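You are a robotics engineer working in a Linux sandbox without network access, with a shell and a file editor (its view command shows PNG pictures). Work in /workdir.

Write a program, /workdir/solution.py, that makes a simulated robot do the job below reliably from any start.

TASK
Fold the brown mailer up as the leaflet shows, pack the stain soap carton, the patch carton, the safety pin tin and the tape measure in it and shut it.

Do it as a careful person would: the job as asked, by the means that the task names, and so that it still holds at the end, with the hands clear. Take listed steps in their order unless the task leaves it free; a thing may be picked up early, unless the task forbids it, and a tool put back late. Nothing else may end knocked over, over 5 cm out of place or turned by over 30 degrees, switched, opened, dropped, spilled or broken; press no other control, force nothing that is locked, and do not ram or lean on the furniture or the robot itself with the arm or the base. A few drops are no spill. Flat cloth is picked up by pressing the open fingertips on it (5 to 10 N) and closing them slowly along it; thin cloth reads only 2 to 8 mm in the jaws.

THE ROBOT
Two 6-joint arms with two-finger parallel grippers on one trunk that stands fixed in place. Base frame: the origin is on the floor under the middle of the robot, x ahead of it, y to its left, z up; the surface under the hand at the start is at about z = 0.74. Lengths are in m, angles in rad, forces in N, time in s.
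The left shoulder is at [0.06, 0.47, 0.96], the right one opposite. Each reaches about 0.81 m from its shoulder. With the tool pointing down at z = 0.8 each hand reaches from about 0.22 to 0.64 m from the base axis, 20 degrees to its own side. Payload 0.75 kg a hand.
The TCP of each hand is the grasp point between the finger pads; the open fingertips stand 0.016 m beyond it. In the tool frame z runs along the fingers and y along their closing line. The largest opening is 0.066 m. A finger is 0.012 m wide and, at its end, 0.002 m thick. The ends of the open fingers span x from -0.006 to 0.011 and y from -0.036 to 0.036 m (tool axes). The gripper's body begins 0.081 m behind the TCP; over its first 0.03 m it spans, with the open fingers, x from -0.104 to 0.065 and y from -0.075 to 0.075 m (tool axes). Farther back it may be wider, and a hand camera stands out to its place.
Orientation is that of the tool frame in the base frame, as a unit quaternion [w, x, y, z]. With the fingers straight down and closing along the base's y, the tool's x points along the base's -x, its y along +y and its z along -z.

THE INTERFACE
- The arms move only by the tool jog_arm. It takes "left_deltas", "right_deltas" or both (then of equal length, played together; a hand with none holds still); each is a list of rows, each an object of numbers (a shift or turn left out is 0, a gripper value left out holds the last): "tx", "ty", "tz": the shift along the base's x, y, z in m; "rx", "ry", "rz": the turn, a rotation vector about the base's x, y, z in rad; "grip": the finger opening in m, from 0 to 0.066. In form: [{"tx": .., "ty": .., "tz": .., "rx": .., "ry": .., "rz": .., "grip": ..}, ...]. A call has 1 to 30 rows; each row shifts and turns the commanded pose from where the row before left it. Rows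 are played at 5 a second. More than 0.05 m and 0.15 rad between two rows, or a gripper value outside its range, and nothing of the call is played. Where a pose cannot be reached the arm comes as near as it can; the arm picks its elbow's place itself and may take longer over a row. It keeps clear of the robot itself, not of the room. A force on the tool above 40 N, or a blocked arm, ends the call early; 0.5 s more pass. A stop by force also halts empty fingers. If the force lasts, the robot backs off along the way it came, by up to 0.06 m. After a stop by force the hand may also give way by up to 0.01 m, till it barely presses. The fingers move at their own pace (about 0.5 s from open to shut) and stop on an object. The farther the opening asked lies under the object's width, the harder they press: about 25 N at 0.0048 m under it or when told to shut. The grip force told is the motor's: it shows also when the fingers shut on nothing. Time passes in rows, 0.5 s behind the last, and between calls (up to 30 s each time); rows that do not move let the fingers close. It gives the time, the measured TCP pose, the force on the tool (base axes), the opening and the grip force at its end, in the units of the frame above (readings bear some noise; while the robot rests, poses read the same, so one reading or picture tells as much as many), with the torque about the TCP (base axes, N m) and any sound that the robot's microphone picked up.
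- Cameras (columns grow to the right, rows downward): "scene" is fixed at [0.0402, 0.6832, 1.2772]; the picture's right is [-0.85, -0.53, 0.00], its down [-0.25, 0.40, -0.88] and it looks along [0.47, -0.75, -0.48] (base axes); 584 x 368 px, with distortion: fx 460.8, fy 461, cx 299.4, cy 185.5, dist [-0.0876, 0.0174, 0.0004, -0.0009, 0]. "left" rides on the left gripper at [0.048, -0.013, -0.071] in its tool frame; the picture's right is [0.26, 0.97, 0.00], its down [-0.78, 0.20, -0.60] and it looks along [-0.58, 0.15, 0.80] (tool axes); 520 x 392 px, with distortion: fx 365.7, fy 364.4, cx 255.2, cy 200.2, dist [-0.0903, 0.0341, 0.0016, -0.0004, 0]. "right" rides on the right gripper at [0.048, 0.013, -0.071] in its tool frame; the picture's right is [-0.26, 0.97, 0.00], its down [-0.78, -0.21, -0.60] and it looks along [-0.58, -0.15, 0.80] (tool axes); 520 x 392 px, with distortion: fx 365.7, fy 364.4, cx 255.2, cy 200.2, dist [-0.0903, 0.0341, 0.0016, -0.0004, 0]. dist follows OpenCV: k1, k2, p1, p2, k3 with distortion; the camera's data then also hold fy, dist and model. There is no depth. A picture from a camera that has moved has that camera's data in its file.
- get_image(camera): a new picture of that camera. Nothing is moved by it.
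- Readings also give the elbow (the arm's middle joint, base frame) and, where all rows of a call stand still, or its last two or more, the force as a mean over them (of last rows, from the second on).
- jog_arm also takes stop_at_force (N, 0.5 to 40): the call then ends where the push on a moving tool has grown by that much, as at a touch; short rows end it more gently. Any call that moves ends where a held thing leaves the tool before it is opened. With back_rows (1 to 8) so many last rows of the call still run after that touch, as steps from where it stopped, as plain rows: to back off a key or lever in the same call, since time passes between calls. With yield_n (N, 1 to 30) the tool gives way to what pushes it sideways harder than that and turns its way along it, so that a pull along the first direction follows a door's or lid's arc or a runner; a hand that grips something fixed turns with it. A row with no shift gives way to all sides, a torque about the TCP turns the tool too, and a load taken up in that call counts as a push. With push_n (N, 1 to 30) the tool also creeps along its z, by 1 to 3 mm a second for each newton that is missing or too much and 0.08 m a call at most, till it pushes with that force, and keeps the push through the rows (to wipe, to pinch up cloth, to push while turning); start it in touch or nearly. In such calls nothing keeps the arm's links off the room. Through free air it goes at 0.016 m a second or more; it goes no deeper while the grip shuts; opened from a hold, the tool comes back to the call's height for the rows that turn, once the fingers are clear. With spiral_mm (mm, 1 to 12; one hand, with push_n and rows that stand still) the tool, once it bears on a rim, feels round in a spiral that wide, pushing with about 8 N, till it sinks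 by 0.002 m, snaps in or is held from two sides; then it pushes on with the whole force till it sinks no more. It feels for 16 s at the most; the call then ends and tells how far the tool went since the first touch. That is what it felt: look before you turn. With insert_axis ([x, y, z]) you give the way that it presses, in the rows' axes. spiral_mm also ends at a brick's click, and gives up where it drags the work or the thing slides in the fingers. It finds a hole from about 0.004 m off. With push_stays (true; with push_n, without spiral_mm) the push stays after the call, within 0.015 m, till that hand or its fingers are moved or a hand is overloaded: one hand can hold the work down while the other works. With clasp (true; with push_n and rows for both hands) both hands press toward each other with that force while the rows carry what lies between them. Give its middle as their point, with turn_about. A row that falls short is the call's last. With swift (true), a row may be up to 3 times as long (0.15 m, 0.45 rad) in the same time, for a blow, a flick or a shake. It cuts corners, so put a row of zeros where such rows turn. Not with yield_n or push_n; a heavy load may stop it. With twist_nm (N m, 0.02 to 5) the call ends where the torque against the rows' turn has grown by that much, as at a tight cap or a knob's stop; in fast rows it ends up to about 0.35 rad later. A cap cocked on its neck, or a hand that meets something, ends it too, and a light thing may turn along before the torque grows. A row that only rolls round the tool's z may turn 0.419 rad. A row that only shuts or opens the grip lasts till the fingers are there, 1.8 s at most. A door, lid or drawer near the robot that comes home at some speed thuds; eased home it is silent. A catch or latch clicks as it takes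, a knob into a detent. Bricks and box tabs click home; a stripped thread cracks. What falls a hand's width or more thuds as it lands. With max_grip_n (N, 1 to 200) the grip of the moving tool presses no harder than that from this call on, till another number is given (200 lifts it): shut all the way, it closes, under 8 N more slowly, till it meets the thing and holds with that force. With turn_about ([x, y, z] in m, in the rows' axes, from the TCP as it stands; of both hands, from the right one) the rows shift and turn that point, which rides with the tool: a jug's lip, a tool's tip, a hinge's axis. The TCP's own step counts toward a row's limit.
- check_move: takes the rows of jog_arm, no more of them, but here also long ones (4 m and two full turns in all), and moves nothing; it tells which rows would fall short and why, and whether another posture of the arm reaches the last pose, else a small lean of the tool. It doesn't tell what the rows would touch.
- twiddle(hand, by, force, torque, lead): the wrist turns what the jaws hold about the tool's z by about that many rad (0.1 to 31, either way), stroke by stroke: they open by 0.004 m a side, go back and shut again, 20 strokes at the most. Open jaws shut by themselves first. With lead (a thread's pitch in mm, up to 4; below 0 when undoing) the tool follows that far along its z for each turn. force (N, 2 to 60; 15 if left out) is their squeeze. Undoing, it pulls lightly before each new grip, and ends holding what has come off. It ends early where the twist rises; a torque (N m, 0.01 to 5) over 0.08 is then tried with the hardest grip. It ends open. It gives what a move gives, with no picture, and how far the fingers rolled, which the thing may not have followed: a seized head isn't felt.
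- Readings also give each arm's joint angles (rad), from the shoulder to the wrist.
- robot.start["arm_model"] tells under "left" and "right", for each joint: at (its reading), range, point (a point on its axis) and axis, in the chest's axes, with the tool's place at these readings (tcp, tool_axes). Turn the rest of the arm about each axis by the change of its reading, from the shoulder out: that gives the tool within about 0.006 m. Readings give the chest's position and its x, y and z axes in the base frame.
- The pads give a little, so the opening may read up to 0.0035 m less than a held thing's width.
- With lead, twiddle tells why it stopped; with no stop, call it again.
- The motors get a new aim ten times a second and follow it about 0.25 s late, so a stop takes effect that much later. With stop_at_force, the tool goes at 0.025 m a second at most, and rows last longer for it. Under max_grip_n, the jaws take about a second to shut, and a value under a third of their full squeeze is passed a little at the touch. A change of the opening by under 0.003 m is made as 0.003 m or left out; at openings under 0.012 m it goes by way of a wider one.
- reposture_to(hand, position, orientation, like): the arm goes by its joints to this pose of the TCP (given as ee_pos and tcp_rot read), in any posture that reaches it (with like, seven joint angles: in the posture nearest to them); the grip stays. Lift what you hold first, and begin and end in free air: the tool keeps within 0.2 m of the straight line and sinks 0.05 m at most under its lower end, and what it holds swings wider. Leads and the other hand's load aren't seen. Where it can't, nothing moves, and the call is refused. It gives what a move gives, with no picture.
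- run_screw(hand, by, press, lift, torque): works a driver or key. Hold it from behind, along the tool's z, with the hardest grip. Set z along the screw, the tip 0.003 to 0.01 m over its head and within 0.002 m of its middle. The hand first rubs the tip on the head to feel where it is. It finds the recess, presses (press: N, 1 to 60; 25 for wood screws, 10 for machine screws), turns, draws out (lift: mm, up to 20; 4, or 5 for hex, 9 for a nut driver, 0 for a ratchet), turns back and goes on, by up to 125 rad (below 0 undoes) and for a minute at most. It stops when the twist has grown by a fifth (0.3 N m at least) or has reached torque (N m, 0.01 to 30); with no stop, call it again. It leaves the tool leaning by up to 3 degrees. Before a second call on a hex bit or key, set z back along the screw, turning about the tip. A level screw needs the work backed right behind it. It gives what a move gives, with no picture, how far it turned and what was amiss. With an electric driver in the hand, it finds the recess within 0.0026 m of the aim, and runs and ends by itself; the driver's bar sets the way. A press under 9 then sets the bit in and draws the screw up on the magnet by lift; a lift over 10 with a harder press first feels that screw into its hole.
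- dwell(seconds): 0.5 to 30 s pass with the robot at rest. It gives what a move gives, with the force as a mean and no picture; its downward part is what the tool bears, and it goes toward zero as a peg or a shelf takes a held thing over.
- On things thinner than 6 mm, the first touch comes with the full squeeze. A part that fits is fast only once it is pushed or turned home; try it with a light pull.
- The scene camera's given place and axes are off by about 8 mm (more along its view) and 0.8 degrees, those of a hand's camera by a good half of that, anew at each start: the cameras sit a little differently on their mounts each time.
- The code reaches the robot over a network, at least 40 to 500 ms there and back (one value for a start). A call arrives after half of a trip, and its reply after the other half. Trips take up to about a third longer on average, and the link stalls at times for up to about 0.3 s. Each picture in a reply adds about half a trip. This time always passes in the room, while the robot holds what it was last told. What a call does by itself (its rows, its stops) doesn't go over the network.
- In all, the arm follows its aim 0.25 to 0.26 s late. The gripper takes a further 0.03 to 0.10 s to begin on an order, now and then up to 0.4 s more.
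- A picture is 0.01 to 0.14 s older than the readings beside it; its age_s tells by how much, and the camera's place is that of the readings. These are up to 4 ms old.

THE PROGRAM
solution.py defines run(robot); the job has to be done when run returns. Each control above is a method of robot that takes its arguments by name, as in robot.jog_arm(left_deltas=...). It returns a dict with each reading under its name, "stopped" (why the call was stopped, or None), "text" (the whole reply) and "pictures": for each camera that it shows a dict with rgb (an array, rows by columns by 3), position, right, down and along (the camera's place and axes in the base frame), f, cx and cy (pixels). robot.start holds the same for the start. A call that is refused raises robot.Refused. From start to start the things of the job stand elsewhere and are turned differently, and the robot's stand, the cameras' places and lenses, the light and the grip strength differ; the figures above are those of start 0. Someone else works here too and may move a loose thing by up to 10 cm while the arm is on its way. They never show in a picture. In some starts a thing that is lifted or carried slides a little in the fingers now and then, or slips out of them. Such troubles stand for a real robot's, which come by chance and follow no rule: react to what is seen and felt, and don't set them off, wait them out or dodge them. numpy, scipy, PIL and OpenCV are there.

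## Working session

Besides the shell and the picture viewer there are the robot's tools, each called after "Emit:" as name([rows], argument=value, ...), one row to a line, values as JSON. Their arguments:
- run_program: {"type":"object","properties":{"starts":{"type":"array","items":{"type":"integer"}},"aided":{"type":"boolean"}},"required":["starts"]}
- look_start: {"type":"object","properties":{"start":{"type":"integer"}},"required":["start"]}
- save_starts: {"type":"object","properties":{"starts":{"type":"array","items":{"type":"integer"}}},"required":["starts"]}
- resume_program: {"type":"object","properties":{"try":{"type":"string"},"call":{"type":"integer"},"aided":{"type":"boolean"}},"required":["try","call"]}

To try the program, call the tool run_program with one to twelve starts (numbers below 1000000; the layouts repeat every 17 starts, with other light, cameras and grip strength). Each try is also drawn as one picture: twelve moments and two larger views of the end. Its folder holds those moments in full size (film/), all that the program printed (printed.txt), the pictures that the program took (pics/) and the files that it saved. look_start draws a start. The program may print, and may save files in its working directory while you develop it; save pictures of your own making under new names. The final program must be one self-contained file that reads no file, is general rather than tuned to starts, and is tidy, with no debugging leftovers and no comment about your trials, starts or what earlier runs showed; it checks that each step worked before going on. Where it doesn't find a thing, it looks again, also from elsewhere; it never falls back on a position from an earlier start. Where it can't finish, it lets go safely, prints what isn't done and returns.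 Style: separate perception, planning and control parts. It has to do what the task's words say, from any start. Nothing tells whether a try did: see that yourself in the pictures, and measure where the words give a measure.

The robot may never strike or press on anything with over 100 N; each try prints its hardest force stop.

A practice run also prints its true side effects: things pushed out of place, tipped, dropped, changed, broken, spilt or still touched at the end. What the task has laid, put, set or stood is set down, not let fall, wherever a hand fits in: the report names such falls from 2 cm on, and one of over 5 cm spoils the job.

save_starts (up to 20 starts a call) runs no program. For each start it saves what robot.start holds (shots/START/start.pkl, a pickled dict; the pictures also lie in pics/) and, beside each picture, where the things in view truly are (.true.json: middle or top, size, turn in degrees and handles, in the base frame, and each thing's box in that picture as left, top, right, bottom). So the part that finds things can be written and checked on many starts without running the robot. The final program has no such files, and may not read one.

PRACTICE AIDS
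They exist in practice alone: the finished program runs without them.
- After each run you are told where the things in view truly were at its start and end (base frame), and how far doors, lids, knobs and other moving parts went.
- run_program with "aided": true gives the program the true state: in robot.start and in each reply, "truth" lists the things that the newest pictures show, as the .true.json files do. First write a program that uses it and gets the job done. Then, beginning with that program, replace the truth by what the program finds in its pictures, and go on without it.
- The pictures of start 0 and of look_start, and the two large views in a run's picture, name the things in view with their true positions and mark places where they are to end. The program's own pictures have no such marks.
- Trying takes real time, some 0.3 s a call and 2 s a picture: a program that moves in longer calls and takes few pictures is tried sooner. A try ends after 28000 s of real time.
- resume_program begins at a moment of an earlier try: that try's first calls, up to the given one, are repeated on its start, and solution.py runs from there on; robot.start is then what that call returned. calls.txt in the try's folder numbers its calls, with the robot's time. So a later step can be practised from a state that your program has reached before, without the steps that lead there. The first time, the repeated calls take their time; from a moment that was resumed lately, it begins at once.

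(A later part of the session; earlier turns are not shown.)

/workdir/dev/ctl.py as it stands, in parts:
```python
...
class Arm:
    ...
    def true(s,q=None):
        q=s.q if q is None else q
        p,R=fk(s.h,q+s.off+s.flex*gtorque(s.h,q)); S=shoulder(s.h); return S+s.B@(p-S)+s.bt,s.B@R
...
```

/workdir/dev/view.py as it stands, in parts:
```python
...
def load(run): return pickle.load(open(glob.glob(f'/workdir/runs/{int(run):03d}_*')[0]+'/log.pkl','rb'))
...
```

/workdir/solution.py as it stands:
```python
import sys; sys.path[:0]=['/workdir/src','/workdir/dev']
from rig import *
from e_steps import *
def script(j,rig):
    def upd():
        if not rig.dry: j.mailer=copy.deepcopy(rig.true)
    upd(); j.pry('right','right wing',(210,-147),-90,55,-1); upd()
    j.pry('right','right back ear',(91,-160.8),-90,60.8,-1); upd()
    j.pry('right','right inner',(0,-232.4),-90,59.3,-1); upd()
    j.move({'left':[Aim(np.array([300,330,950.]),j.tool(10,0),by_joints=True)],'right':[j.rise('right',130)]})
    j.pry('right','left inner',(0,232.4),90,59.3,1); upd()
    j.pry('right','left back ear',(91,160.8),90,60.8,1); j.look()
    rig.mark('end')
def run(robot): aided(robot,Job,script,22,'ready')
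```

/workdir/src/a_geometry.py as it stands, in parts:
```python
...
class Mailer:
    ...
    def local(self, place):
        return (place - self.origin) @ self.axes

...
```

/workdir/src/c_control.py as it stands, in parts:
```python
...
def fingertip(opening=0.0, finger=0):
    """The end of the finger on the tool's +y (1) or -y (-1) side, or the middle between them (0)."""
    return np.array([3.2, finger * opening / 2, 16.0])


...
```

```bash
cd /workdir && cat dev/view.py dev/rig.py dev/dry.py
```

```text
import sys; sys.path[:0]=['/workdir/src','/workdir/dev']
from c_control import *
from scipy.spatial import ConvexHull
from scipy.optimize import least_squares
import pickle,glob,functools
np.set_printoptions(precision=1,suppress=True,linewidth=160)
NAMES={'front wall':'front','back wall':'back','lid':'lid','tuck flap':'tuck'}
for s_ in HANDS:
    for a_,b_ in(('front ear','front ear'),('back ear','back ear'),('outer wall','outer'),('wall top','top'),('inner wall','inner'),('lid wing','wing')): NAMES[f'{s_} {a_}']=f'{s_} {b_}'
def short(n): return n[0].upper() if ' ' not in n else ''.join(w[0] for w in n.split())
def true_mailer(truth,old=None):
    folds=dict(old.folds) if old else {}; piv={}; x0=None; tilt=0
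    for t in truth:
        if t['name']=='brown mailer': x0=np.array([t['centre'][0]*1e3,t['centre'][1]*1e3,t['yaw']+90]); tilt=t['tilt']
        elif t['name'][13:] in NAMES: n=NAMES[t['name'][13:]]; folds[n]=t['now']; piv[n]=(np.array(t['pivot'])*1e3,np.array(t['axis']))
    wt=1
    if x0 is None:
        if not old: return None
        x0=np.r_[old.origin[:2],old.yaw]; wt=0.02
    miss=set()
    for n in piv:
        p=PANELS[n][0]
        while p!='base':
            if p not in piv: miss.add(p)
            p=PANELS[p][0]
    miss=sorted(miss); f0=np.array([folds.get(n,0) for n in miss])
    def make(x): return Mailer(*x[:3],folds|dict(zip(miss,x[3:])))
    def fun(x):
        F=make(x).frames(); r=list((x[:3]-x0)*wt)+list((x[3:]-f0)*0.01)
        for n,(p,a) in piv.items():
            R,o=F[n]; d=p-o-R@PANELS[n][1]; ax=R@PANELS[n][2]
            r+=list(d-ax*(d@ax))+list(np.cross(ax,a)*50)
        return np.array(r)
    m=make(least_squares(fun,np.r_[x0,f0],max_nfev=8).x); m.tilt=tilt; m.listed=set(piv)|set(miss); return m
def mstr(m,keys=None,old=None):
    s=''
    if old is None or np.abs(m.origin-old.origin).max()>0.9 or abs(m.yaw-old.yaw)>0.4: s='@%.0f,%.0f,%.1f '%(*m.origin[:2],m.yaw)
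    if getattr(m,'tilt',0): s+=f'tilt{m.tilt} '
    return s+' '.join(f'{short(k)}={v:.0f}' for k,v in m.folds.items() if abs(v-(old.folds[k] if old else 0))>0.9)
def bx(x,y,z): return np.array([(a,b,c) for a in x for b in y for c in z],float)
@functools.lru_cache(200)
def parts(op):
    h=op/2; out={}
    for s in(-1,1): out['fing%+d'%s]=np.array([(x,s*(h+y),z) for z,xs,ys in((16,(-1.7,8),(0,2)),(-50,(-26,23),(5,29)),(-75,(-17,17),(4,31))) for x in xs for y in ys])
    out['rail']=bx((-17,17),(-75,75),(-78,-100)); out['body']=bx((-35,25),(-37,37),(-81,-155))
    out['d405']=bx((-104,-58),(-22,22),(-85,-130)); out['mount']=bx((-60,-30),(-22,22),(-110,-145))
    out['cam']=bx((17,62),(-22,22),(-66,-86)); out['wrist']=bx((-25,25),(-30,30),(-155,-230))
    return {k:(v,ConvexHull(v).equations) for k,v in out.items()}
def poly_samples(P,step=5):
    e=[a+(b-a)*t for a,b in zip(P,np.roll(P,-1,0)) for t in np.linspace(0,1,max(2,int(np.linalg.norm(b-a)/2.5)))]
    g=np.stack(np.meshgrid(np.arange(P[:,0].min(),P[:,0].max(),step),np.arange(P[:,1].min(),P[:,1].max(),step)),-1).reshape(-1,2)
    g=[p for p in g if cv2.pointPolygonTest(P.astype('f4'),tuple(map(float,p)),False)>0]
    return np.c_[np.array(e+g),np.full(len(e)+len(g),1.5)]
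SAMP={n:poly_samples(p[3]) for n,p in PANELS.items()}
BEAM=np.array([(x,y,z) for x,z in [(180,z) for z in range(790,834,6)]+[(x,833) for x in range(60,180,10)] for y in range(-600,600,6)],float)
def hullpts(V):
    H=ConvexHull(V); return np.array([V[a]+(V[b]-V[a])*t for s in H.simplices for a,b in zip(s,np.roll(s,1)) for t in np.linspace(0,1,6)])
@functools.lru_cache(200)
def gpts(op): return np.vstack([hullpts(v) for v,_ in parts(op).values()])
def clearance(m,poses,lim=6):
    F=m.frames(); W={short(n) if n!='base' else 'base':SAMP[n]@F[n][0].T+F[n][1] for n in PANELS}; out={}
    for h,(p,R,op) in poses.items():
        T=dict(W,beam=BEAM); op=round(op)
        if h=='left' and 'right' in poses: p2,R2,o2=poses['right']; T['hand']=gpts(round(o2))@R2.T+p2
        for k,(V,E) in parts(op).items():
            z=(V@R.T+p)[:,2].min()-TABLE
            if z<lim and 'fing' not in k: out[f'{h[0]}.{k}~table']=z
        for n,P in T.items():
            Q=(P-p)@R; Q=Q[np.linalg.norm(Q-[0,0,-100],axis=1)<190]
            if len(Q):
                for k,(V,E) in parts(op).items():
                    d=(Q@E[:,:3].T+E[:,3]).max(1).min()-(1.5 if n in W else 0)
                    if d<(lim if n in W else 3*lim): out[f'{h[0]}.{k}~{n}']=d
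    return out
def cstr(c): return ' '.join(f'{k}:{v:.0f}' for k,v in c.items())
def draw(m,poses,az,el,size=(440,380),scale=0.85,centre=None,items=()):
    fw=-np.array([cos(el)*cos(az),cos(el)*sin(az),sin(el)]); rt=unit(np.cross(fw,UP)) if el<89 else np.array([-sin(az),cos(az),0]); dn=np.cross(fw,rt); A=np.array([rt,dn,fw])
    c=m.at(0,0,70) if centre is None else centre; im=np.full((size[1],size[0],3),235,'u1'); zb=np.full(im.shape[:2],1e9,'f4'); yy,xx=np.mgrid[:size[1],:size[0]]
    def face(P,col,edge=True):
        q=(P-c)@A.T*scale+[size[0]/2,size[1]/2,0]; n=np.cross(q,np.roll(q,-1,0)).sum(0)
        if abs(n[2])<1e-3: return
        mk=np.zeros(im.shape[:2],'u1'); pts=np.round(q[:,:2]*8).astype('i4'); cv2.fillPoly(mk,[pts],1,shift=3)
        if edge: cv2.polylines(mk,[pts],True,2,1,shift=3)
        i=np.nonzero(mk); z=np.clip(q[0,2]-(n[0]*(i[1]-q[0,0])+n[1]*(i[0]-q[0,1]))/n[2],q[:,2].min(),q[:,2].max()); k=z<zb[i]+0.3; i=(i[0][k],i[1][k]); zb[i]=z[k]
        sh=0.55+0.45*abs(unit(n)@unit([0.3,0.6,0.7])); im[i]=np.where((mk[i]==2)[:,None],np.array(col)*0.35,np.array(col)*sh)
    def solid(V,col):
        H=ConvexHull(V)
        for s in H.simplices: face(V[s],col,False)
    solid(bx((100,180),(-600,600),(790,833)),(150,150,150))
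    for n,(R,o) in m.frames().items():
        for w,col in((0,(200,140,70)),(3,(240,200,130))): face(np.c_[PANELS[n][3],np.full(len(PANELS[n][3]),w)]@R.T+o,col)
    for V in items: solid(V,(90,200,90))
    for h,(p,R,op) in poses.items():
        for k,(V,E) in parts(round(op)).items(): solid(V@R.T+p,(np.array((90,120,230) if h=='left' else (230,90,90))*(1 if 'fing' in k else 0.8)))
    return im
def sheet(states,views=((180+20,25),(-90,8)),cols=4,out='/tmp/m.png',**k):
    T=[]
    for lab,m,poses in states:
        for az,el in views:
            im=draw(m,poses,az,el,**k); cv2.putText(im,lab[:60],(4,14),0,0.42,(0,0,0),1); T.append(im)
    T+=[T[0]*0]*(-len(T)%cols); cv2.imwrite(out,np.vstack([np.hstack(T[i:i+cols]) for i in range(0,len(T),cols)])[...,::-1])
def load(run): return pickle.load(open(glob.glob(f'/workdir/runs/{int(run):03d}_*')[0]+'/log.pkl','rb'))
if __name__=='__main__':
    L=load(sys.argv[1]); calls=[int(a) for a in sys.argv[2].split(',')]; views=eval(sys.argv[3]) if len(sys.argv)>3 else((200,25),(-90,8))
    st=[(f'{i} '+mstr(L[i]['mailer']).split(' ',1)[1],L[i]['mailer'],L[i]['poses']) for i in calls]
    for i in calls: print(i,cstr(clearance(L[i]['mailer'],L[i]['poses'])))
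    sheet(st,views,cols=3 if len(views) in(1,3) else 4,size=(400,340),scale=float(sys.argv[4]) if len(sys.argv)>4 else 0.8)
import sys; sys.path[:0]=['/workdir/src','/workdir/dev']
from view import *
import copy,traceback
def errors0(start=0):
    X=pickle.load(open(f'/workdir/dev/X_{start}.pkl','rb'))
    return {h:np.r_[x['off'],x['bt']*1e3,x['br'],x['flex']] for h,x in X.items()}
class Dry:
    def __init__(s): s.start=pickle.load(open('/workdir/shots/0/start.pkl','rb')); s.time=0
    def jog_arm(s,**k):
        s.time+=0.9+0.2*max(len(v) for n,v in k.items() if 'deltas' in n); r={'text':'','stopped':None,'time':s.time}
        for h,a in s.job.hands.arms.items():
            p,R=a.chain.pose(a.goal); q=a.goal; x,y,z,w=Rotation.from_matrix(R).as_quat(); g=[w_['grip'] for w_ in k.get(h+'_deltas',[]) if 'grip' in w_]
            r.update({h+'_ee_pos':p/1e3,h+'_tcp_rot':[w,x,y,z],h+'_joint angles':[q[0],q[1],0,*q[2:]],h+'_wrist_force':-a.push,h+'_opening':g[-1] if g else a.opening/1e3,h+'_grasp_force':0})
        return r
    def get_image(s,camera): return {}
TRACE={h:[] for h in HANDS}
_rows_to=Arm.rows_to
def rows_to(a,place,axes,grip):
    r=_rows_to(a,place,axes,grip)
    if grip is not None: a.asked=grip
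    TRACE[a.hand]+=[(*a.pose(a.goal),max(getattr(a,'asked',66),3))]*len(r); return r
Arm.rows_to=rows_to
def swept(m,job,k,transit):
    n=max(len(v) for q,v in k.items() if 'deltas' in q); worst={}; T={}
    for h in HANDS: T[h]=TRACE[h][:n]; del TRACE[h][:n]
    for i in range(n):
        poses={h:T[h][min(i,len(T[h])-1)] if T[h] else (*job.hands[h].pose(),job.hands[h].opening) for h in HANDS}
        for c,d in clearance(m,poses,4).items():
            if ('fing' in c and d>-3 and c.split('~')[1] not in('beam','hand')) or (not transit and 'fing' in c and c.split('~')[1] not in('beam','hand')): continue
            if c not in worst or d<worst[c][0]: worst[c]=(d,i)
    return ' '.join(f'{c}:{d:.0f}@{i}' for c,(d,i) in worst.items())
class Rig:
    """logging proxy for the robot"""
    def __init__(s,robot):
        s.robot=robot; s.start=robot.start; s.Refused=getattr(robot,'Refused',Exception); s.log=[{}]; s.true=None; s.marks={}; s.dry=isinstance(robot,Dry); s.shown=None; s.quiet=False; s.pending=None; s.time=0; s.items={}
    def bind(s,job,run=None,mark=None,start=0):
        s.job=job; s.robot.job=job if s.dry else None
        if start is not None:
            for h,e in errors0(start).items(): job.hands[h].errors=e
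        if run:
            s.log=load(run); s.marks=s.log[0]['marks']; n,state,s.true=s.marks[mark]; s.log=s.log[:n+1]
            for k,v in copy.deepcopy(state).items():
                if k=='arms':
                    for h,a in v.items(): job.hands[h].__dict__.update(a)
                elif k=='eyes': job.eyes.__dict__.update(v)
                else: setattr(job,k,v)
            s.shown=s.true
        s.take(s.start)
    def take(s,r):
        if 'truth' in r:
            s.true=true_mailer(r['truth'],s.true)
            for t in r['truth']:
                if 'mailer' not in t['name']: s.items[t['name']]=t
    def mark(s,name):
        s.flush(); j=s.job; state={k:v for k,v in j.__dict__.items() if k not in('hands','robot','eyes','rig') and not callable(v)}; state['arms']={h:a.__dict__ for h,a in j.hands.arms.items()}
        if hasattr(j,'eyes'): state['eyes']={k:v for k,v in j.eyes.__dict__.items() if k not in('hands','robot') and not callable(v)}
        s.marks[name]=(len(s.log)-1,copy.deepcopy(state),s.true); print(f'== {name}: call {len(s.log)-1} t={s.time:.0f}',mstr(s.true) if s.true else '')
    def flush(s):
        if s.pending is None: return
        r,k,goals,where=s.pending; s.pending=None; m=s.job.mailer if s.dry or s.true is None else s.true; e=s.log[-1]; out=[]
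        for h,a in s.job.hands.arms.items(): a.read(r)
        e.update(mailer=copy.deepcopy(m),poses={h:(*a.pose(),a.opening) for h,a in s.job.hands.arms.items()},time=r['time'],text=r['text'],items=dict(s.items))
        if m is None: return
        for h,a in s.job.hands.arms.items():
            if h+'_deltas' in k:
                p,R=a.pose(); g=a.pose(goals[h])[0]; f=lambda v:','.join('%.0f'%x for x in v)
                out.append(f'{h[0].upper()} {f(m.local(p+R@fingertip()))}'+('' if s.dry else f' e{f((p-g)@m.axes)} F{f(a.force@m.axes)}')+f' o{a.opening:.0f}')
        snd=[l for l in r['text'].split('\n') if 'sound' in l or 'click' in l]
        if not s.quiet or r['stopped']: print(len(s.log)-1,where,' | '.join(out),'|',mstr(m,old=s.shown),s.sweep,*snd,(r['stopped'] or '')[:90]); s.shown=copy.deepcopy(m)
    clear=False
    def jog_arm(s,**k):
        s.sweep=swept(s.job.mailer,s.job,k,True) if s.dry else ''
        s.flush(); r=s.last=s.robot.jog_arm(**k); s.log.append({}); s.take(r); s.time=r["time"]
        fr=[f.name for f in traceback.extract_stack() if f.name not in('move','jog_arm')][-1]
        s.pending=(r,k,{h:a.goal.copy() for h,a in s.job.hands.arms.items()},fr[:10]); s.flush(); return r
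    def get_image(s,camera):
        r=s.robot.get_image(camera=camera); s.take(r); s.log.append(dict(s.log[-1],picture=r.get('pictures',{}).get(camera),camera=camera,q={h:a.q.copy() for h,a in s.job.hands.arms.items()},belief=copy.deepcopy(getattr(s.job,'mailer',None)))); return r
    def save(s):
        s.flush(); s.log[0]={'marks':s.marks}; pickle.dump(s.log,open('/tmp/dry.pkl' if s.dry else 'log.pkl','wb'))
def aided(robot,Job,script,run=None,mark=None,clear=False):
    rig=Rig(robot); job=Job(rig); rig.clear=clear or rig.dry
    if rig.dry and not run: rig.true=Mailer(346.2,-150.9,-13.88)
    rig.bind(job,run,mark); job.rig=rig
    if not run: job.mailer=copy.deepcopy(rig.true)
    def look(*a,**k):
        if not rig.dry:
            for c in a or ('scene',): rig.get_image(c)
            job.mailer=copy.deepcopy(rig.true)
    job.look=look
    try: script(job,rig)
    except Exception: print(traceback.format_exc()[-900:])
    finally: rig.save()
import sys; sys.path[:0]=['/workdir','/workdir/dev']
from rig import *
import solution
solution.run(Dry())
if len(sys.argv)>1:
    L=pickle.load(open('/tmp/dry.pkl','rb')); views=eval(sys.argv[2]) if len(sys.argv)>2 else((200,30),(-80,10))
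    sheet([(f'{i}',L[i]['mailer'],L[i]['poses']) for i in map(int,sys.argv[1].split(','))],views,cols=4,size=(380,320),scale=0.7)
```

View /workdir/start0/pics/000_scene.png

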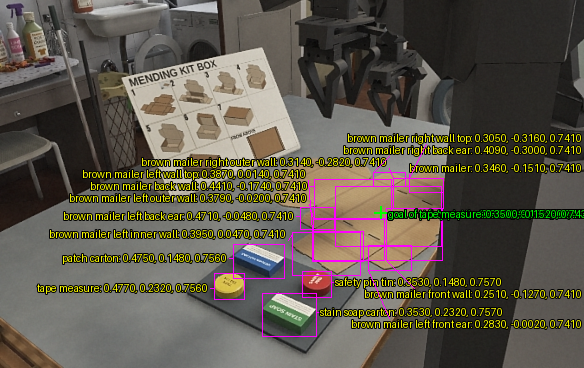

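```bash
cd /workdir && cat runs/027_start0/printed.txt; ls runs/027_start0 runs/027_start0/film; cat dev/blank.py dev/fing.py dev/calfit3.py
```

```text
8 pry R 208,-120,2 e-2,-4,0 F-2,-2,8 o47 |   
9 pry R 208,-111,24 e-1,2,4 F-1,-1,12 o46 | rw=47  
10 pry R 208,-122,75 e-2,-2,-1 F1,-0,-2 o62 | @313,-187,-4.5 lo=-2 lt=22 rw=19  
11 pry R 89,-133,1 e-3,-5,-0 F-1,-3,6 o54 |   
12 pry R 89,-123,27 e-1,2,5 F-2,-1,16 o53 | rbe=47  
13 pry R 86,-135,77 e-2,-1,-1 F-2,-0,-3 o66 | @312,-190,-4.1 rbe=15  
14 pry R -3,-206,1 e-5,-3,-1 F-2,-2,3 o52 | @313,-188,-4.6 lo=0 lt=2  
15 pry R -4,-199,19 e-2,0,-2 F-1,-1,4 o42 | @312,-187,-4.8 lo=-1 lt=19  
16 pry R -4,-213,78 e-1,-1,1 F-1,-1,-2 o66 | @313,-185,-4.7 lt=15  
17 script L -55,510,193 e1,-2,-0 F2,-1,-0 o30 | R -3,-213,132 e0,-1,2 F0,-0,-2 o66 |   
18 pry R -5,197,3 e-4,-5,-13 F1,4,0 o42 | @313,-188,-4.6 lo=-0 lt=-0  
19 pry R -3,189,18 e1,-2,-1 F1,2,6 o41 |   
20 pry R -1,208,77 e-1,0,-2 F0,-1,-2 o66 | @312,-191,-3.9   
21 pry R 92,133,1 e0,2,-1 F4,7,6 o61 | @312,-193,-3.4   
22 pry R 92,124,25 e-0,0,2 F2,2,8 o59 | @312,-193,-3.0 lbe=47  
23 pry R 91,132,77 e-2,-0,0 F0,-0,-3 o66 | @309,-192,-4.2 lbe=21  
== end: call 24 t=65 @309,-192,-4.2 lbe=21 rbe=15 rw=19
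runs/027_start0:
calls.txt
film
film.png
log.pkl
pics
printed.txt
solution.py

runs/027_start0/film:
00_15s.png
01_22s.png
02_29s.png
03_29s.png
04_34s.png
05_41s.png
06_51s.png
07_56s.png
08_63s.png
09_63s.png
10_65s.png
11_66s.png
import sys; sys.path.insert(0,'/workdir/dev')
from lib import *
from scipy.optimize import least_squares
HALF=np.array([(-129.2,11),(-129.2,100),(-127,100),(-124.4,136.3),(-111,160.8),(-71,160.8),(-69,158),(-67,166.3),(-63.3,166.3),(-60.3,232.4),(-45,232.4),(-44,234.2),(-25,234.2),(-24,232.4),(24,232.4),(25,234.2),(44,234.2),(45,232.4),(60.3,232.4),(63.3,166.3),(67,166.3),
 (69,158),(71,160.8),(111,160.8),(124.4,136.3),(127,100),(131.7,92.7),(133.1,102.7),(141.2,115.5),(150.9,124.4),(161.2,132.4),(186.6,147),(235.3,147),(253.7,92),(259.3,92),(259.3,87.3),(294.8,87.3),(304.9,84.4),(312.6,76.5),(315.3,66.5)])/1e3
OUT=np.vstack([HALF,HALF[::-1]*[1,-1],[(-0.1215,-0.0078),(-0.1183,0),(-0.1215,0.0078)]])
SLOTS=[np.array([(a,b),(a,b+.0045),(a+.027,b+.0045),(a+.027,b)]) for a in(-.0485,.0215) for b in (.0935,-.098)]
def samples(poly,step=0.004,flip=1):
    P=[];N=[];I=[]
    for i,(a,b) in enumerate(zip(poly,np.roll(poly,-1,0))):
        L=np.linalg.norm(b-a)
        if L<0.009: continue
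        d=(b-a)/L
        for t in np.linspace(0.003,L-0.003,max(2,int(L/step))): P.append(a+d*t); N.append(flip*np.array([-d[1],d[0]])); I.append(i)
    return np.array(P),np.array(N),np.array(I)
EP,EN,EI=samples(OUT)
def chroma(cam):
    f=cam['rgb'].astype('f4'); return f[...,0]-f[...,2]
def finger_mask(cam):
    f=cv2.GaussianBlur(cam['rgb'],(0,0),1.0).astype('f4'); m=((f.max(2)<95)&(f[...,0]-f[...,2]<18)).astype('u1')
    m=cv2.morphologyEx(m,cv2.MORPH_OPEN,np.ones((5,5),'u1'))
    return cv2.dilate(m,np.ones((9,9),'u1'))>0
def W3(pose,uv,z=0.743):
    c,s=np.cos(pose[2]),np.sin(pose[2]); return np.c_[pose[0]+c*uv[:,0]-s*uv[:,1],pose[1]+s*uv[:,0]+c*uv[:,1],np.full(len(uv),z)]
def bil(im,p): return cv2.remap(im,p[...,0].astype('f4'),p[...,1].astype('f4'),cv2.INTER_LINEAR,borderValue=float('nan'))
def edges(cam,R,t,P,Pn,rng,C,mask):
    ok=((P-t)@R[2])>0.05
    q=(P-t)@R.T; ok&=np.hypot(q[:,0],q[:,1])<1.1*q[:,2]
    a=project(cam,P,R,t); b=project(cam,P+Pn*0.001,R,t); tg=project(cam,P+np.cross(Pn,[0,0,1])*0.001,R,t)-a
    n=np.c_[-tg[:,1],tg[:,0]]; n/=np.linalg.norm(n,axis=1)[:,None]; n*=np.sign(((b-a)*n).sum(1))[:,None]
    s=np.arange(-rng-2,rng+2.01,0.5); L=a[:,None]+s[None,:,None]*n[:,None]
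    v=bil(C,L); v[bil(mask,L)>0]=np.nan
    g=v[:,:-4]-v[:,4:]; bad=np.isnan(g); g[bad]=0; k=np.clip(g.argmax(1),1,g.shape[1]-2); i=np.arange(len(k))
    y0,y1,y2=g[i,k-1],g[i,k],g[i,k+1]; d=np.clip(0.5*(y0-y2)/np.minimum(y0-2*y1+y2,-1e-6),-1,1)
    ok&=(y1>10)&~bad[i,k-1]&~bad[i,k+1]&~bad[:,g.shape[1]//2]
    return ok,a+(s[2:-2][k]+0.5*d)[:,None]*n,n
def fitcam(cam,pose):
    R0_=np.array([cam['right'],cam['down'],cam['along']]); t0=cam['position']
    C=cv2.GaussianBlur(chroma(cam),(0,0),0.8); mask=finger_mask(cam).astype('f4')
    P=W3(pose,EP); Pn=W3([0,0,pose[2]],EN,0)
    g=np.stack(np.meshgrid(np.arange(-.17,.35,.008),np.arange(-.27,.27,.008)),-1).reshape(-1,2)
    ins=np.array([cv2.pointPolygonTest((OUT*1e3).astype('f4'),(float(a*1e3),float(b*1e3)),False) for a,b in g])
    f=cam['rgb'].astype('f4'); card=np.clip(((f[...,0]-f[...,2])/(f.sum(2)+1)-0.08)*20,-1,1); card[(f[...,0]-f[...,1])>1.1*(f[...,1]-f[...,2])]=-1; card[mask>0]=0
    best=None; G=W3(pose,g); vis=(G-t0)@R0_[2]>0.08; G=G[vis]; ins=ins[vis]
    for rz in np.arange(-6,6.1,2)*D:
        R=rv([0,0,rz])@R0_; px=project(cam,G,R,t0)
        for dx in range(-48,49,6):
            for dy in range(-48,49,6):
                sc=np.nansum(bil(card,(px+[dx,dy])[None])[0]*ins)
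                if best is None or sc>best[0]: best=(sc,rv([-dy/365,dx/365,0])@R)
    R=best[1]; x=np.r_[logR(R.T@R0_),0,0,0]
    for rng in (12,8,5,3,2):
        R=R0_@rv(x[:3]).T; ok,e,n=edges(cam,R,t0+x[3:],P,Pn,rng,C,mask)
        fun=lambda x:np.r_[((project(cam,P[ok],R0_@rv(x[:3]).T,t0+x[3:])-e[ok])*n[ok]).sum(1),x[3:]/0.03]
        o=least_squares(fun,x,loss='cauchy',f_scale=rng/4); x=o.x
    return dict(x=x,R=R0_@rv(x[:3]).T,t=t0+x[3:],idx=np.nonzero(ok)[0],e=e[ok],n=n[ok],res=o.fun[:-3])
if __name__=='__main__':
    run,s=sys.argv[1],int(sys.argv[2]); pose=np.load('/workdir/dev/true_poses.npy')[s%17]
    log=pickle.load(open(f'/workdir/runs/{run}/log.pkl','rb')); out=[]
    for i,(tag,r) in enumerate(log):
        if tag!='cal': continue
        h=list(r['pictures'])[0]; cam=r['pictures'][h]; f=fitcam(cam,pose); rd=log[i-1][1]
        p,R=np.array(rd[h+'_ee_pos']),qmat(rd[h+'_tcp_rot'])
        f.update(h=h,q=q6(rd,h),p=p,Rt=R,cam={k:v for k,v in cam.items() if k!='rgb'},F=np.r_[rd[h+'_wrist_force'],rd[h+'_moment']]); out.append(f)
        print(h[0],len(f['idx']),'%.2f'%np.median(np.abs(f['res'])),'rot(tool)',np.round(R.T@f['x'][:3]/D,1),'t(world)',np.round(f['x'][3:]*1e3,1),np.round(f['q'],1))
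    pickle.dump(out,open(f'/workdir/dev/cal_{s}.pkl','wb'))
import sys; sys.path.insert(0,'/workdir/dev')
from blank import *
NOM={h:(np.array([0.048,0.0128*s,-0.0706]),Rot.from_euler('ZYZ',[-165.1*s,36.63,-90],degrees=True).as_matrix()) for h,s in SG.items()}
# xa(outer corner) ya  slopeAx slopeAy | xT0 xT1 | slopeBx slopeBy | zA
FG=np.array([0.00809,0.00247,0.20917,0.40389,0.00809,-0.00166,-0.35082,0.09423,0.0])
def finger_pts(g,half=0.033):
    P=[];T=[];N=[]
    for s in(-1,1):
        for t in np.linspace(0.003,0.03,8): P.append((g[0]+g[2]*t,s*(half+g[1]+g[3]*t),0.016-t)); T.append((g[2],s*g[3],-1)); N.append((1,0,0))
        for t in np.linspace(0.2,0.8,6): P.append((g[4]+(g[5]-g[4])*t,s*half,0.016+g[8]*(t-0.5))); T.append((1,0,0)); N.append((0,-s,0.5))
        for t in np.linspace(0.003,0.045,10): P.append((g[5]+g[6]*t,s*(half+g[7]*t),0.016-t)); T.append((g[6],s*g[7],-1)); N.append((-1,-s,0))
    return np.array(P),np.array(T,float),np.array(N,float)
def mount(h,m): return (rv(m[:3])@NOM[h][1]).T,NOM[h][0]+m[3:]
def finger_edges(cam,h,g,gray):
    P,T,N=finger_pts(g); G=np.log(gray+5); m=np.zeros(6)
    def geo(m):
        R,t=mount(h,m); a=project(cam,P,R,t); tg=project(cam,P+T*1e-3,R,t)-a; n=np.c_[-tg[:,1],tg[:,0]]; n/=np.linalg.norm(n,axis=1)[:,None]
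        return a,n*np.sign(((project(cam,P+N*1e-3,R,t)-a)*n).sum(1))[:,None]
    best=(-9,m)
    for d in np.stack(np.meshgrid(*[np.arange(-.010,.0101,.002)]*3),-1).reshape(-1,3):
        a,n=geo(np.r_[0,0,0,d]); sc=np.nansum(np.minimum(bil(G,(a+5*n)[None])-bil(G,(a-5*n)[None]),0.6))
        if sc>best[0]: best=(sc,np.r_[0,0,0,d])
    m=best[1]
    for rng in(9,5,3):
        a,n=geo(m); s=np.arange(-rng-1.5,rng+1.51,0.5); v=bil(gray,a[:,None]+s[None,:,None]*n[:,None]); gr=np.nan_to_num(v[:,3:]-v[:,:-3]); s=s[3:]-0.75
        k=np.clip(gr.argmax(1),1,gr.shape[1]-2); i=np.arange(len(k)); y0,y1,y2=gr[i,k-1],gr[i,k],gr[i,k+1]; ok=y1>8
        e=a+(s[k]+0.5*np.clip(0.5*(y0-y2)/np.minimum(y0-2*y1+y2,-1e-6),-1,1))[:,None]*n
        o=least_squares(lambda m:np.r_[((project(cam,P,*mount(h,m))-e)*n).sum(1)[ok],m[:3]/0.006,m[3:]/0.004],m,loss='cauchy',f_scale=rng/3); m=o.x
    return dict(h=h,cam={k:v for k,v in cam.items() if k!='rgb'},e=e,n=n,ok=ok,m=m,res=o.fun[:-6])
def gray(c): return cv2.GaussianBlur(c['rgb'],(0,0),0.7).astype('f4').mean(2)
if __name__=='__main__':
    g=FG
    for it in range(2):
        F=[]
        for s in range(17):
            d=pickle.load(open(f'shots/{s}/start.pkl','rb'))
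            for h in SG: F.append(finger_edges(d['pictures'][h],h,g,gray(d['pictures'][h])))
        def fun(x):
            P=finger_pts(x[:9])[0]; M=x[9:].reshape(-1,6)
            return np.r_[np.concatenate([((project(f['cam'],P,*mount(f['h'],m))-f['e'])*f['n']).sum(1)[f['ok']] for f,m in zip(F,M)]),(M/([0.006]*3+[0.003]*3)).ravel()*0.3,x[0]*1e4-x[4]*1e4]
        o=least_squares(fun,np.r_[g,np.ravel([f['m'] for f in F])],loss='soft_l1',f_scale=0.5,x_scale='jac',max_nfev=25); g=o.x[:9]; M=o.x[9:].reshape(-1,6)
        print(np.round(g,5).tolist(),np.median(np.abs(o.fun)),'std',M[:,:3].std(0)/D,M[:,3:].std(0)*1e3,'start0',M[:2,:3]/D,M[:2,3:]*1e3)
import sys; sys.path.insert(0,'/workdir/dev')
from calfit import *
from fing import *
G=dict(off=[3*D]*6,mr=[0.4*D]*3,mt=[0.004]*3,flex=np.array([0,1,1,3,3,3])*D,fric=[1*D]*6,bt=[0.008]*3,br=[1*D]*3,len=[0.005]*3,tt=[0.005]*3)
def toolpose(h,q,X,tau=0,fr=0):
    g=lambda k,n=6:X.get(k,np.zeros(n))
    p,R,ax,pt=fk(h,q+g('off')+g('flex')*tau+g('fric')*fr,True); l=g('len',3); p=p+l[0]*unit(pt[2]-pt[1])+l[1]*unit(pt[3]-pt[2])+l[2]*R[:,2]
    B=rv(g('br',3)); return pt[0]+B@(p-pt[0])+g('bt',3)+R@g('tt',3),B@R
def campose(v,X):
    p,R=toolpose(v['h'],v['q'],X,v['tau'],np.tanh(v['fr']/[1,1,1,.1,.1,.05])); Rm,tm=mount(v['h'],np.r_[X['mr'],X['mt']])
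    return Rm@R.T,p+R@tm
def prep(s,h,run):
    V=load(s,h); cp=np.mean([v['cp'] for v in V],0); cR=Rot.from_matrix([v['cR'] for v in V]).mean().as_matrix()
    for v in V:
        c=v['cam']; R=Rot.from_matrix(np.c_[c['right'],c['down'],c['along']]).as_matrix()@cR.T; v['q']=ik(h,c['position']-R@cp,R)
    log=pickle.load(open(f'/workdir/runs/{run}/log.pkl','rb')); cams=[r['pictures'][h] for t,r in log if t=='cal' and h in r['pictures']]
    return V,finger_edges(cams[0],h,FG,np.percentile([gray(c) for c in cams],70,axis=0).astype('f4'))
def fit(V,f,keys,wf=2):
    sig=np.concatenate([G[k] for k in keys]); cut=np.cumsum([len(G[k]) for k in keys])[:-1]; FP=finger_pts(FG)[0]
    un=lambda x:dict(zip(keys,np.split(x*sig,cut)))
    def fun(x):
        X=un(x); r=[((project(v['cam'],v['P'],*campose(v,X))-v['e'])*v['n']).sum(1) for v in V]
        return np.r_[np.concatenate(r),wf*((project(f['cam'],FP,*mount(f['h'],np.r_[X['mr'],X['mt']]))-f['e'])*f['n']).sum(1)[f['ok']],x*2]
    o=least_squares(fun,np.zeros(len(sig)),loss='soft_l1',f_scale=0.5); return un(o.x),o
def fmt(X): return ' '.join(f"{k} {np.round(v*(1e3 if k in('mt','bt','len','tt') else 1/D),2)}" for k,v in X.items())
if __name__=='__main__':
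    run,s=sys.argv[1],int(sys.argv[2]); out={}
    tl=pickle.load(open('runs/003_start0/log.pkl','rb'))
    for h in SG:
        V,f=prep(s,h,run); print(h)
        for ex,wf in ((['bt'],0),(['bt'],2),(['bt','br'],2),(['bt','flex'],2),(['bt','tt'],2),(['bt','br','flex','fric'],2),(['bt','br','flex'],2)):
            X,o=fit(V,f,['off','mr','mt']+ex,wf); print('  med %.2f cost %.0f'%(np.median(np.abs(o.fun)),o.cost),fmt(X))
            if s==0:
                r=tl[7 if h=='left' else 23][1]; q=ik(h,np.array(r[h+'_ee_pos']),qmat(r[h+'_tcp_rot'])); p,R=toolpose(h,q,X,gtorque(h,q))
                print('     touch z',[round((p+R@[x,0 if h=='left' else -0.033,0.016])[2]*1e3-740,1) for x in(-0.0016,0.008)],r[h+'_wrist_force'])
        out[h]=X
    pickle.dump(out,open(f'dev/X_{s}.pkl','wb'))
```

```bash
cd /workdir && python3 -c "
import json
d=json.load(open('shots/0/pics/000_scene.true.json')) if __import__('os').path.exists('shots/0/pics/000_scene.true.json') else None
import glob
f=sorted(glob.glob('shots/0/**/*.true.json',recursive=True)); print(f)
d=json.load(open([x for x in f if 'scene' in x][0]))
d=d if isinstance(d,list) else d.get('things',d)
for t in d: print(json.dumps(t)[:420])
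" | head -30; python3 - <<'E'
import sys; sys.path[:0]=['/workdir/dev']
from view import *
L=load(27); print(L[14]['text'])
E
```

```text
['shots/0/pics/000_left.true.json', 'shots/0/pics/000_right.true.json', 'shots/0/pics/000_scene.true.json']
{"name": "brown mailer", "centre": [0.346, -0.151, 0.741], "size": [0.206, 0.133, 0.003], "yaw": -104.0, "tilt": 0, "foot_top_z": [0.74, 0.743], "box": [335, 186, 441, 246]}
{"name": "stain soap carton", "centre": [0.353, 0.232, 0.757], "size": [0.072, 0.044, 0.019], "yaw": 0.0, "tilt": 0, "foot_top_z": [0.748, 0.767], "box": [262, 293, 316, 336]}
{"name": "brown mailer inside", "top": [0.35, -0.152, 0.743], "size": [0.162, 0.106], "yaw": -104.0}
{"name": "patch carton", "centre": [0.475, 0.148, 0.756], "size": [0.08, 0.046, 0.017], "yaw": 0.0, "tilt": 0, "foot_top_z": [0.748, 0.765], "box": [233, 244, 284, 278]}
{"name": "safety pin tin", "centre": [0.353, 0.148, 0.757], "size": [0.05, 0.05, 0.018], "yaw": -90.0, "tilt": 0, "foot_top_z": [0.748, 0.766], "box": [302, 271, 331, 297]}
{"name": "tape measure", "centre": [0.477, 0.232, 0.756], "size": [0.054, 0.05, 0.017], "yaw": 0.0, "tilt": 0, "foot_top_z": [0.748, 0.765], "box": [214, 273, 244, 299]}
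{"name": "brown mailer front wall", "centre": [0.251, -0.127, 0.741], "moves": "turns", "axis": [0.24, 0.97, 0.0], "pivot": [0.282, -0.135, 0.741], "now": 0.0, "shut_open": [90.0, 0.0], "box": [386, 208, 442, 260]}
{"name": "brown mailer left outer wall", "centre": [0.379, -0.02, 0.741], "moves": "turns", "axis": [0.97, -0.24, 0.0], "pivot": [0.371, -0.051, 0.741], "now": 0.0, "shut_open": [90.0, 0.0], "box": [313, 218, 384, 260]}
{"name": "brown mailer back wall", "centre": [0.441, -0.174, 0.741], "moves": "turns", "axis": [-0.24, -0.97, 0.0], "pivot": [0.411, -0.167, 0.741], "now": -0.0, "shut_open": [90.0, 0.0], "box": [314, 179, 391, 219]}
{"name": "brown mailer left front ear", "centre": [0.283, -0.002, 0.741], "handles": [[0.293, 0.021, 0.741]], "moves": "turns", "axis": [0.97, -0.24, 0.0], "pivot": [0.274, -0.03, 0.741], "now": -0.0, "shut_open": [90.0, 0.0], "box": [368, 245, 411, 270]}
{"name": "brown mailer left wall top", "centre": [0.387, 0.014, 0.741], "moves": "turns", "axis": [0.97, -0.24, 0.0], "pivot": [0.386, 0.011, 0.741], "now": 0.0, "shut_open": [90.0, 0.0], "box": [312, 231, 363, 261]}
{"name": "brown mailer left back ear", "centre": [0.471, -0.048, 0.741], "handles": [[0.473, -0.023, 0.741]], "moves": "turns", "axis": [0.97, -0.24, 0.0], "pivot": [0.466, -0.078, 0.741], "now": 0.0, "shut_open": [90.0, 0.0], "box": [300, 207, 334, 229]}
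{"name": "brown mailer left inner wall", "centre": [0.395, 0.047, 0.741], "handles": [[0.401, 0.07, 0.741]], "moves": "turns", "axis": [0.97, -0.24, 0.0], "pivot": [0.388, 0.017, 0.741], "now": 0.0, "shut_open": [90.0, 0.0], "box": [292, 232, 360, 275]}
{"name": "brown mailer right outer wall", "centre": [0.314, -0.282, 0.741], "moves": "turns", "axis": [-0.97, 0.24, 0.0], "pivot": [0.321, -0.251, 0.741], "now": 0.0, "shut_open": [90.0, 0.0], "box": [393, 178, 443, 208]}
{"name": "brown mailer right back ear", "centre": [0.409, -0.3, 0.741], "handles": [[0.399, -0.323, 0.741]], "moves": "turns", "axis": [-0.97, 0.24, 0.0], "pivot": [0.418, -0.271, 0.741], "now": 0.0, "shut_open": [90.0, 0.0], "box": [373, 172, 405, 186]}
{"name": "brown mailer right wall top", "centre": [0.305, -0.316, 0.741], "moves": "turns", "axis": [-0.97, 0.24, 0.0], "pivot": [0.306, -0.312, 0.741], "now": 0.0, "shut_open": [90.0, 0.0], "box": [409, 178, 443, 192]}
time: 37.9
left_ee_pos: [0.3029, 0.2036, 0.9003]
left_tcp_rot: [0.145, 0.363, 0.917, -0.077]
left_wrist_force: [0.9, -0.3, -1.2]
left_mean force: [0.9, -1.23, -0.96]
left_moment: [-0.02, 0.0, 0.03]
left_opening: 0.03
left_grasp_force: 0.0
left_joint angles: [0.824, -0.031, 0.0, 2.215, 0.023, 0.628, 0.054]
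left_elbow: [0.094, 0.4329, 1.262]
right_ee_pos: [0.2947, -0.3957, 0.7579]
right_tcp_rot: [0.012, 0.039, 0.999, 0.029]
right_wrist_force: [-1.5, -2.1, 4.6]
right_mean force: [-1.72, -2.08, 3.15]
right_moment: [0.1, 0.09, 0.08]
right_opening: 0.0519
right_grasp_force: 4.0
right_joint angles: [0.267, 0.243, 0.0, 2.529, 0.15, 0.335, 0.202]
right_elbow: [0.1851, -0.436, 1.2371]
right joints allow a turn about the tool's z of: [2.793, -3.316]
chest position: [0.0, 0.0, 0.9599]
chest axes: [[1.0, 0.0, 0.0001], [0.0, 1.0, 0.0], [-0.0001, 0.0, 1.0]]
```

```bash
cd /workdir && python3 - <<'E'
import sys,re; sys.path[:0]=['/workdir/dev']
from view import *
for run in (23,24,25,26,27):
    L=load(run); print('run',run)
    for i,e in enumerate(L):
        if i>7 and 'text' in e and 'camera' not in e:
            t=e['text']; g=float(re.search(r'right_grasp_force: (\S+)',t).group(1)); o=float(re.search(r'right_opening: (\S+)',t).group(1))*1e3
            if g>0.5 or 38<o<58:
                p,R,op=e['poses']['right']; m=e['mailer']; mf=re.search(r'right_mean force: (.*)',t); mo=re.search(r'right_moment: (.*)',t)
                print(i,'g',g,'o %.1f'%o,'tips',m.local(p+R@fingertip(op,1)),m.local(p+R@fingertip(op,-1)),mf and mf.group(1),mo.group(1))
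E
```

```text
run 23
9 g 7.0 o 51.1 tips [206.3 -92.8   2.7] [ 206.5 -143.9    0.2] [-4.23, -2.2, 13.38] [0.36, -0.02, 0.12]
10 g 8.1 o 50.7 tips [206.8 -92.6   3.8] [ 206.8 -141.3   17.9] None [0.3, 0.13, -0.08]
11 g 7.6 o 50.7 tips [206.6 -92.3   3.7] [ 206.6 -138.6   24.3] None [0.33, -0.07, 0.05]
12 g 7.5 o 50.7 tips [206.7 -91.6   4. ] [ 206.7 -134.8   30.5] None [0.24, 0.01, 0.04]
13 g 6.9 o 50.7 tips [206.9 -91.5   4.3] [ 206.9 -130.5   36.6] None [0.23, -0.07, -0.07]
14 g 7.4 o 50.3 tips [206.9 -91.    4.1] [ 206.9 -123.6   42.5] None [0.17, -0.13, -0.02]
17 g 7.0 o 55.4 tips [  90.3 -104.8    2.8] [  90.4 -160.2    0.2] [-2.6, -3.12, 14.8] [0.48, -0.04, 0.2]
18 g 7.3 o 55.4 tips [  90.1 -101.7    7.1] [  89.8 -137.5   49.4] None [0.2, -0.05, -0.05]
21 g 6.1 o 55.8 tips [  -1.5 -176.3    1.9] [  -2.3 -232.    -0.9] [-1.62, -4.66, 13.4] [0.31, -0.05, -0.06]
22 g 7.5 o 55.4 tips [  -1.5 -173.9    5.7] [  -2.7 -209.8   47.9] None [0.23, -0.3, -0.22]
run 24
9 g 7.3 o 49.9 tips [205.3 -94.1   2.8] [ 205.6 -144.     0.4] [-6.05, -2.57, 14.11] [0.38, 0.05, 0.15]
10 g 6.6 o 49.5 tips [205.9 -91.3   5.1] [ 205.9 -123.4   42.8] [-6.01, -3.49, 11.71] [0.2, -0.17, -0.16]
12 g 0.0 o 55.8 tips [ 199.3 -139.    28.6] [ 171.8 -107.2   65.3] None [-0.02, 0.02, 0.09]
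13 g 0.0 o 55.8 tips [ 206.4 -138.8   18. ] [ 203.4 -101.5   59.4] None [-0.05, 0.05, 0.0]
14 g 25.5 o 2.0 tips [ 203.6 -113.4   24.9] [ 203.5 -112.1   26.4] [-2.62, 0.09, 1.52] [0.05, 0.1, -0.06]
15 g 25.7 o 2.0 tips [  92.1 -119.2  140.9] [  90.1 -119.5  141. ] [3.05, 1.09, -5.64] [-0.34, 0.18, -0.15]
16 g 25.0 o 2.0 tips [ 155.2 -118.3  113. ] [ 153.6 -118.1  114.3] None [0.16, -0.03, -0.08]
17 g 24.8 o 2.0 tips [ 154.8 -118.9  113.3] [ 153.3 -118.7  114.5] None [0.1, -0.01, 0.0]
18 g 25.1 o 2.0 tips [ 155.4 -119.6  113.6] [ 153.8 -119.4  114.9] None [-0.05, 0.01, -0.07]
19 g 0.0 o 40.2 tips [ 192.5 -146.2  106.1] [ 160.6 -145.1  130.5] None [-0.08, -0.06, -0.08]
20 g 0.1 o 40.2 tips [ 192.6 -146.5  137. ] [ 160.6 -145.5  161.3] None [-0.06, -0.03, -0.07]
22 g 6.8 o 55.8 tips [-71.7 -47.9   2.2] [-127.4  -48.1   -0.4] [-1.7, -0.26, 8.05] [0.0, 0.0, 0.09]
23 g 0.0 o 44.1 tips [-72.8 -48.7   5.2] [-101.3  -48.4   38.8] [-2.77, -1.06, 2.24] [-0.05, -0.08, -0.03]
25 g 0.1 o 51.5 tips [ 196.7 -149.8   60. ] [ 174.1 -128.7  101.2] None [0.0, 0.06, 0.04]
27 g 1.3 o 21.5 tips [ -36.4 -130.9   65.6] [ -46.9 -139.6   48.9] [2.26, -0.86, 1.62] [0.08, 0.03, -0.05]
28 g 0.2 o 40.2 tips [  79.6 -175.6  144.5] [  39.7 -177.3  140.1] None [-0.05, -0.04, -0.05]
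run 25
9 g 6.9 o 48.8 tips [206.5 -95.2   2.4] [ 206.7 -143.9    0.1] [-2.85, -2.33, 14.49] [0.29, 0.09, 0.03]
10 g 7.0 o 48.4 tips [207.4 -92.2   5.9] [ 207.2 -123.7   42.6] [3.03, 1.5, 13.58] [0.15, 0.13, -0.11]
13 g 0.3 o 55.8 tips [ 197.1 -139.2   29.1] [ 168.7 -108.3   66. ] None [-0.02, 0.0, 0.11]
14 g 0.1 o 55.8 tips [ 204.6 -138.7   18. ] [ 200.4 -101.5   59.3] None [-0.01, 0.02, 0.07]
15 g 24.3 o 2.0 tips [ 201.  -114.1   24.9] [ 200.9 -112.8   26.4] None [0.05, 0.05, -0.23]
16 g 25.3 o 2.0 tips [  94.9 -119.7  140.1] [  92.9 -120.1  140.2] [3.31, 2.1, -5.01] [-0.31, 0.24, -0.13]
17 g 25.1 o 2.0 tips [ 154.9 -118.7  112. ] [ 153.3 -118.6  113.2] None [0.24, -0.08, -0.07]
18 g 24.9 o 2.0 tips [ 155.2 -118.8  112. ] [ 153.6 -118.7  113.2] None [0.1, -0.02, 0.02]
19 g 25.0 o 2.0 tips [ 157.1 -119.4  112.8] [ 155.6 -119.3  114.1] None [-0.02, 0.03, -0.09]
20 g 0.0 o 49.5 tips [ 195.6 -152.6  105.1] [ 156.4 -152.1  135.3] None [-0.09, -0.05, -0.08]
22 g 0.1 o 49.5 tips [ 195.9 -152.4  135.6] [ 156.4 -152.3  165.5] None [-0.08, -0.08, -0.01]
23 g 6.6 o 56.9 tips [-71.1 -48.6   2.2] [-128.   -48.8   -0.3] None [0.03, -0.43, -0.11]
24 g 6.9 o 56.6 tips [-71.2 -48.4   2.3] [-127.8  -48.5   -0.1] [-2.65, -1.47, 10.33] [0.04, -0.43, -0.14]
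25 g 0.1 o 41.0 tips [-71.1 -48.2   4.3] [-97.8 -48.2  35.4] [-1.26, -0.49, 6.01] [0.03, -0.12, 0.0]
28 g 0.2 o 51.5 tips [ 201.4 -148.3   59.1] [ 179.5 -126.5  100.4] None [0.0, 0.04, 0.04]
29 g 5.7 o 22.6 tips [  60.7 -103.5   57.6] [  49.4 -111.9   39.9] [4.97, 0.49, 4.8] [0.19, -0.11, -0.06]
30 g 2.7 o 22.6 tips [  59.7 -103.5   56.3] [  48.3 -112.    38.7] [3.87, 0.27, 3.81] [0.14, -0.07, -0.05]Traceback (most recent call last):
  File "<stdin>", line 4, in <module>
  File "/workdir/dev/view.py", line 102, in load
    def load(run): return pickle.load(open(glob.glob(f'/workdir/runs/{int(run):03d}_*')[0]+'/log.pkl','rb'))
                                      ~~~~^^^^^^^^^^^^^^^^^^^^^^^^^^^^^^^^^^^^^^^^^^^^^^^^^^^^^^^^^^^^^^^^^
FileNotFoundError: [Errno 2] No such file or directory: '/workdir/runs/026_start0/log.pkl'
```

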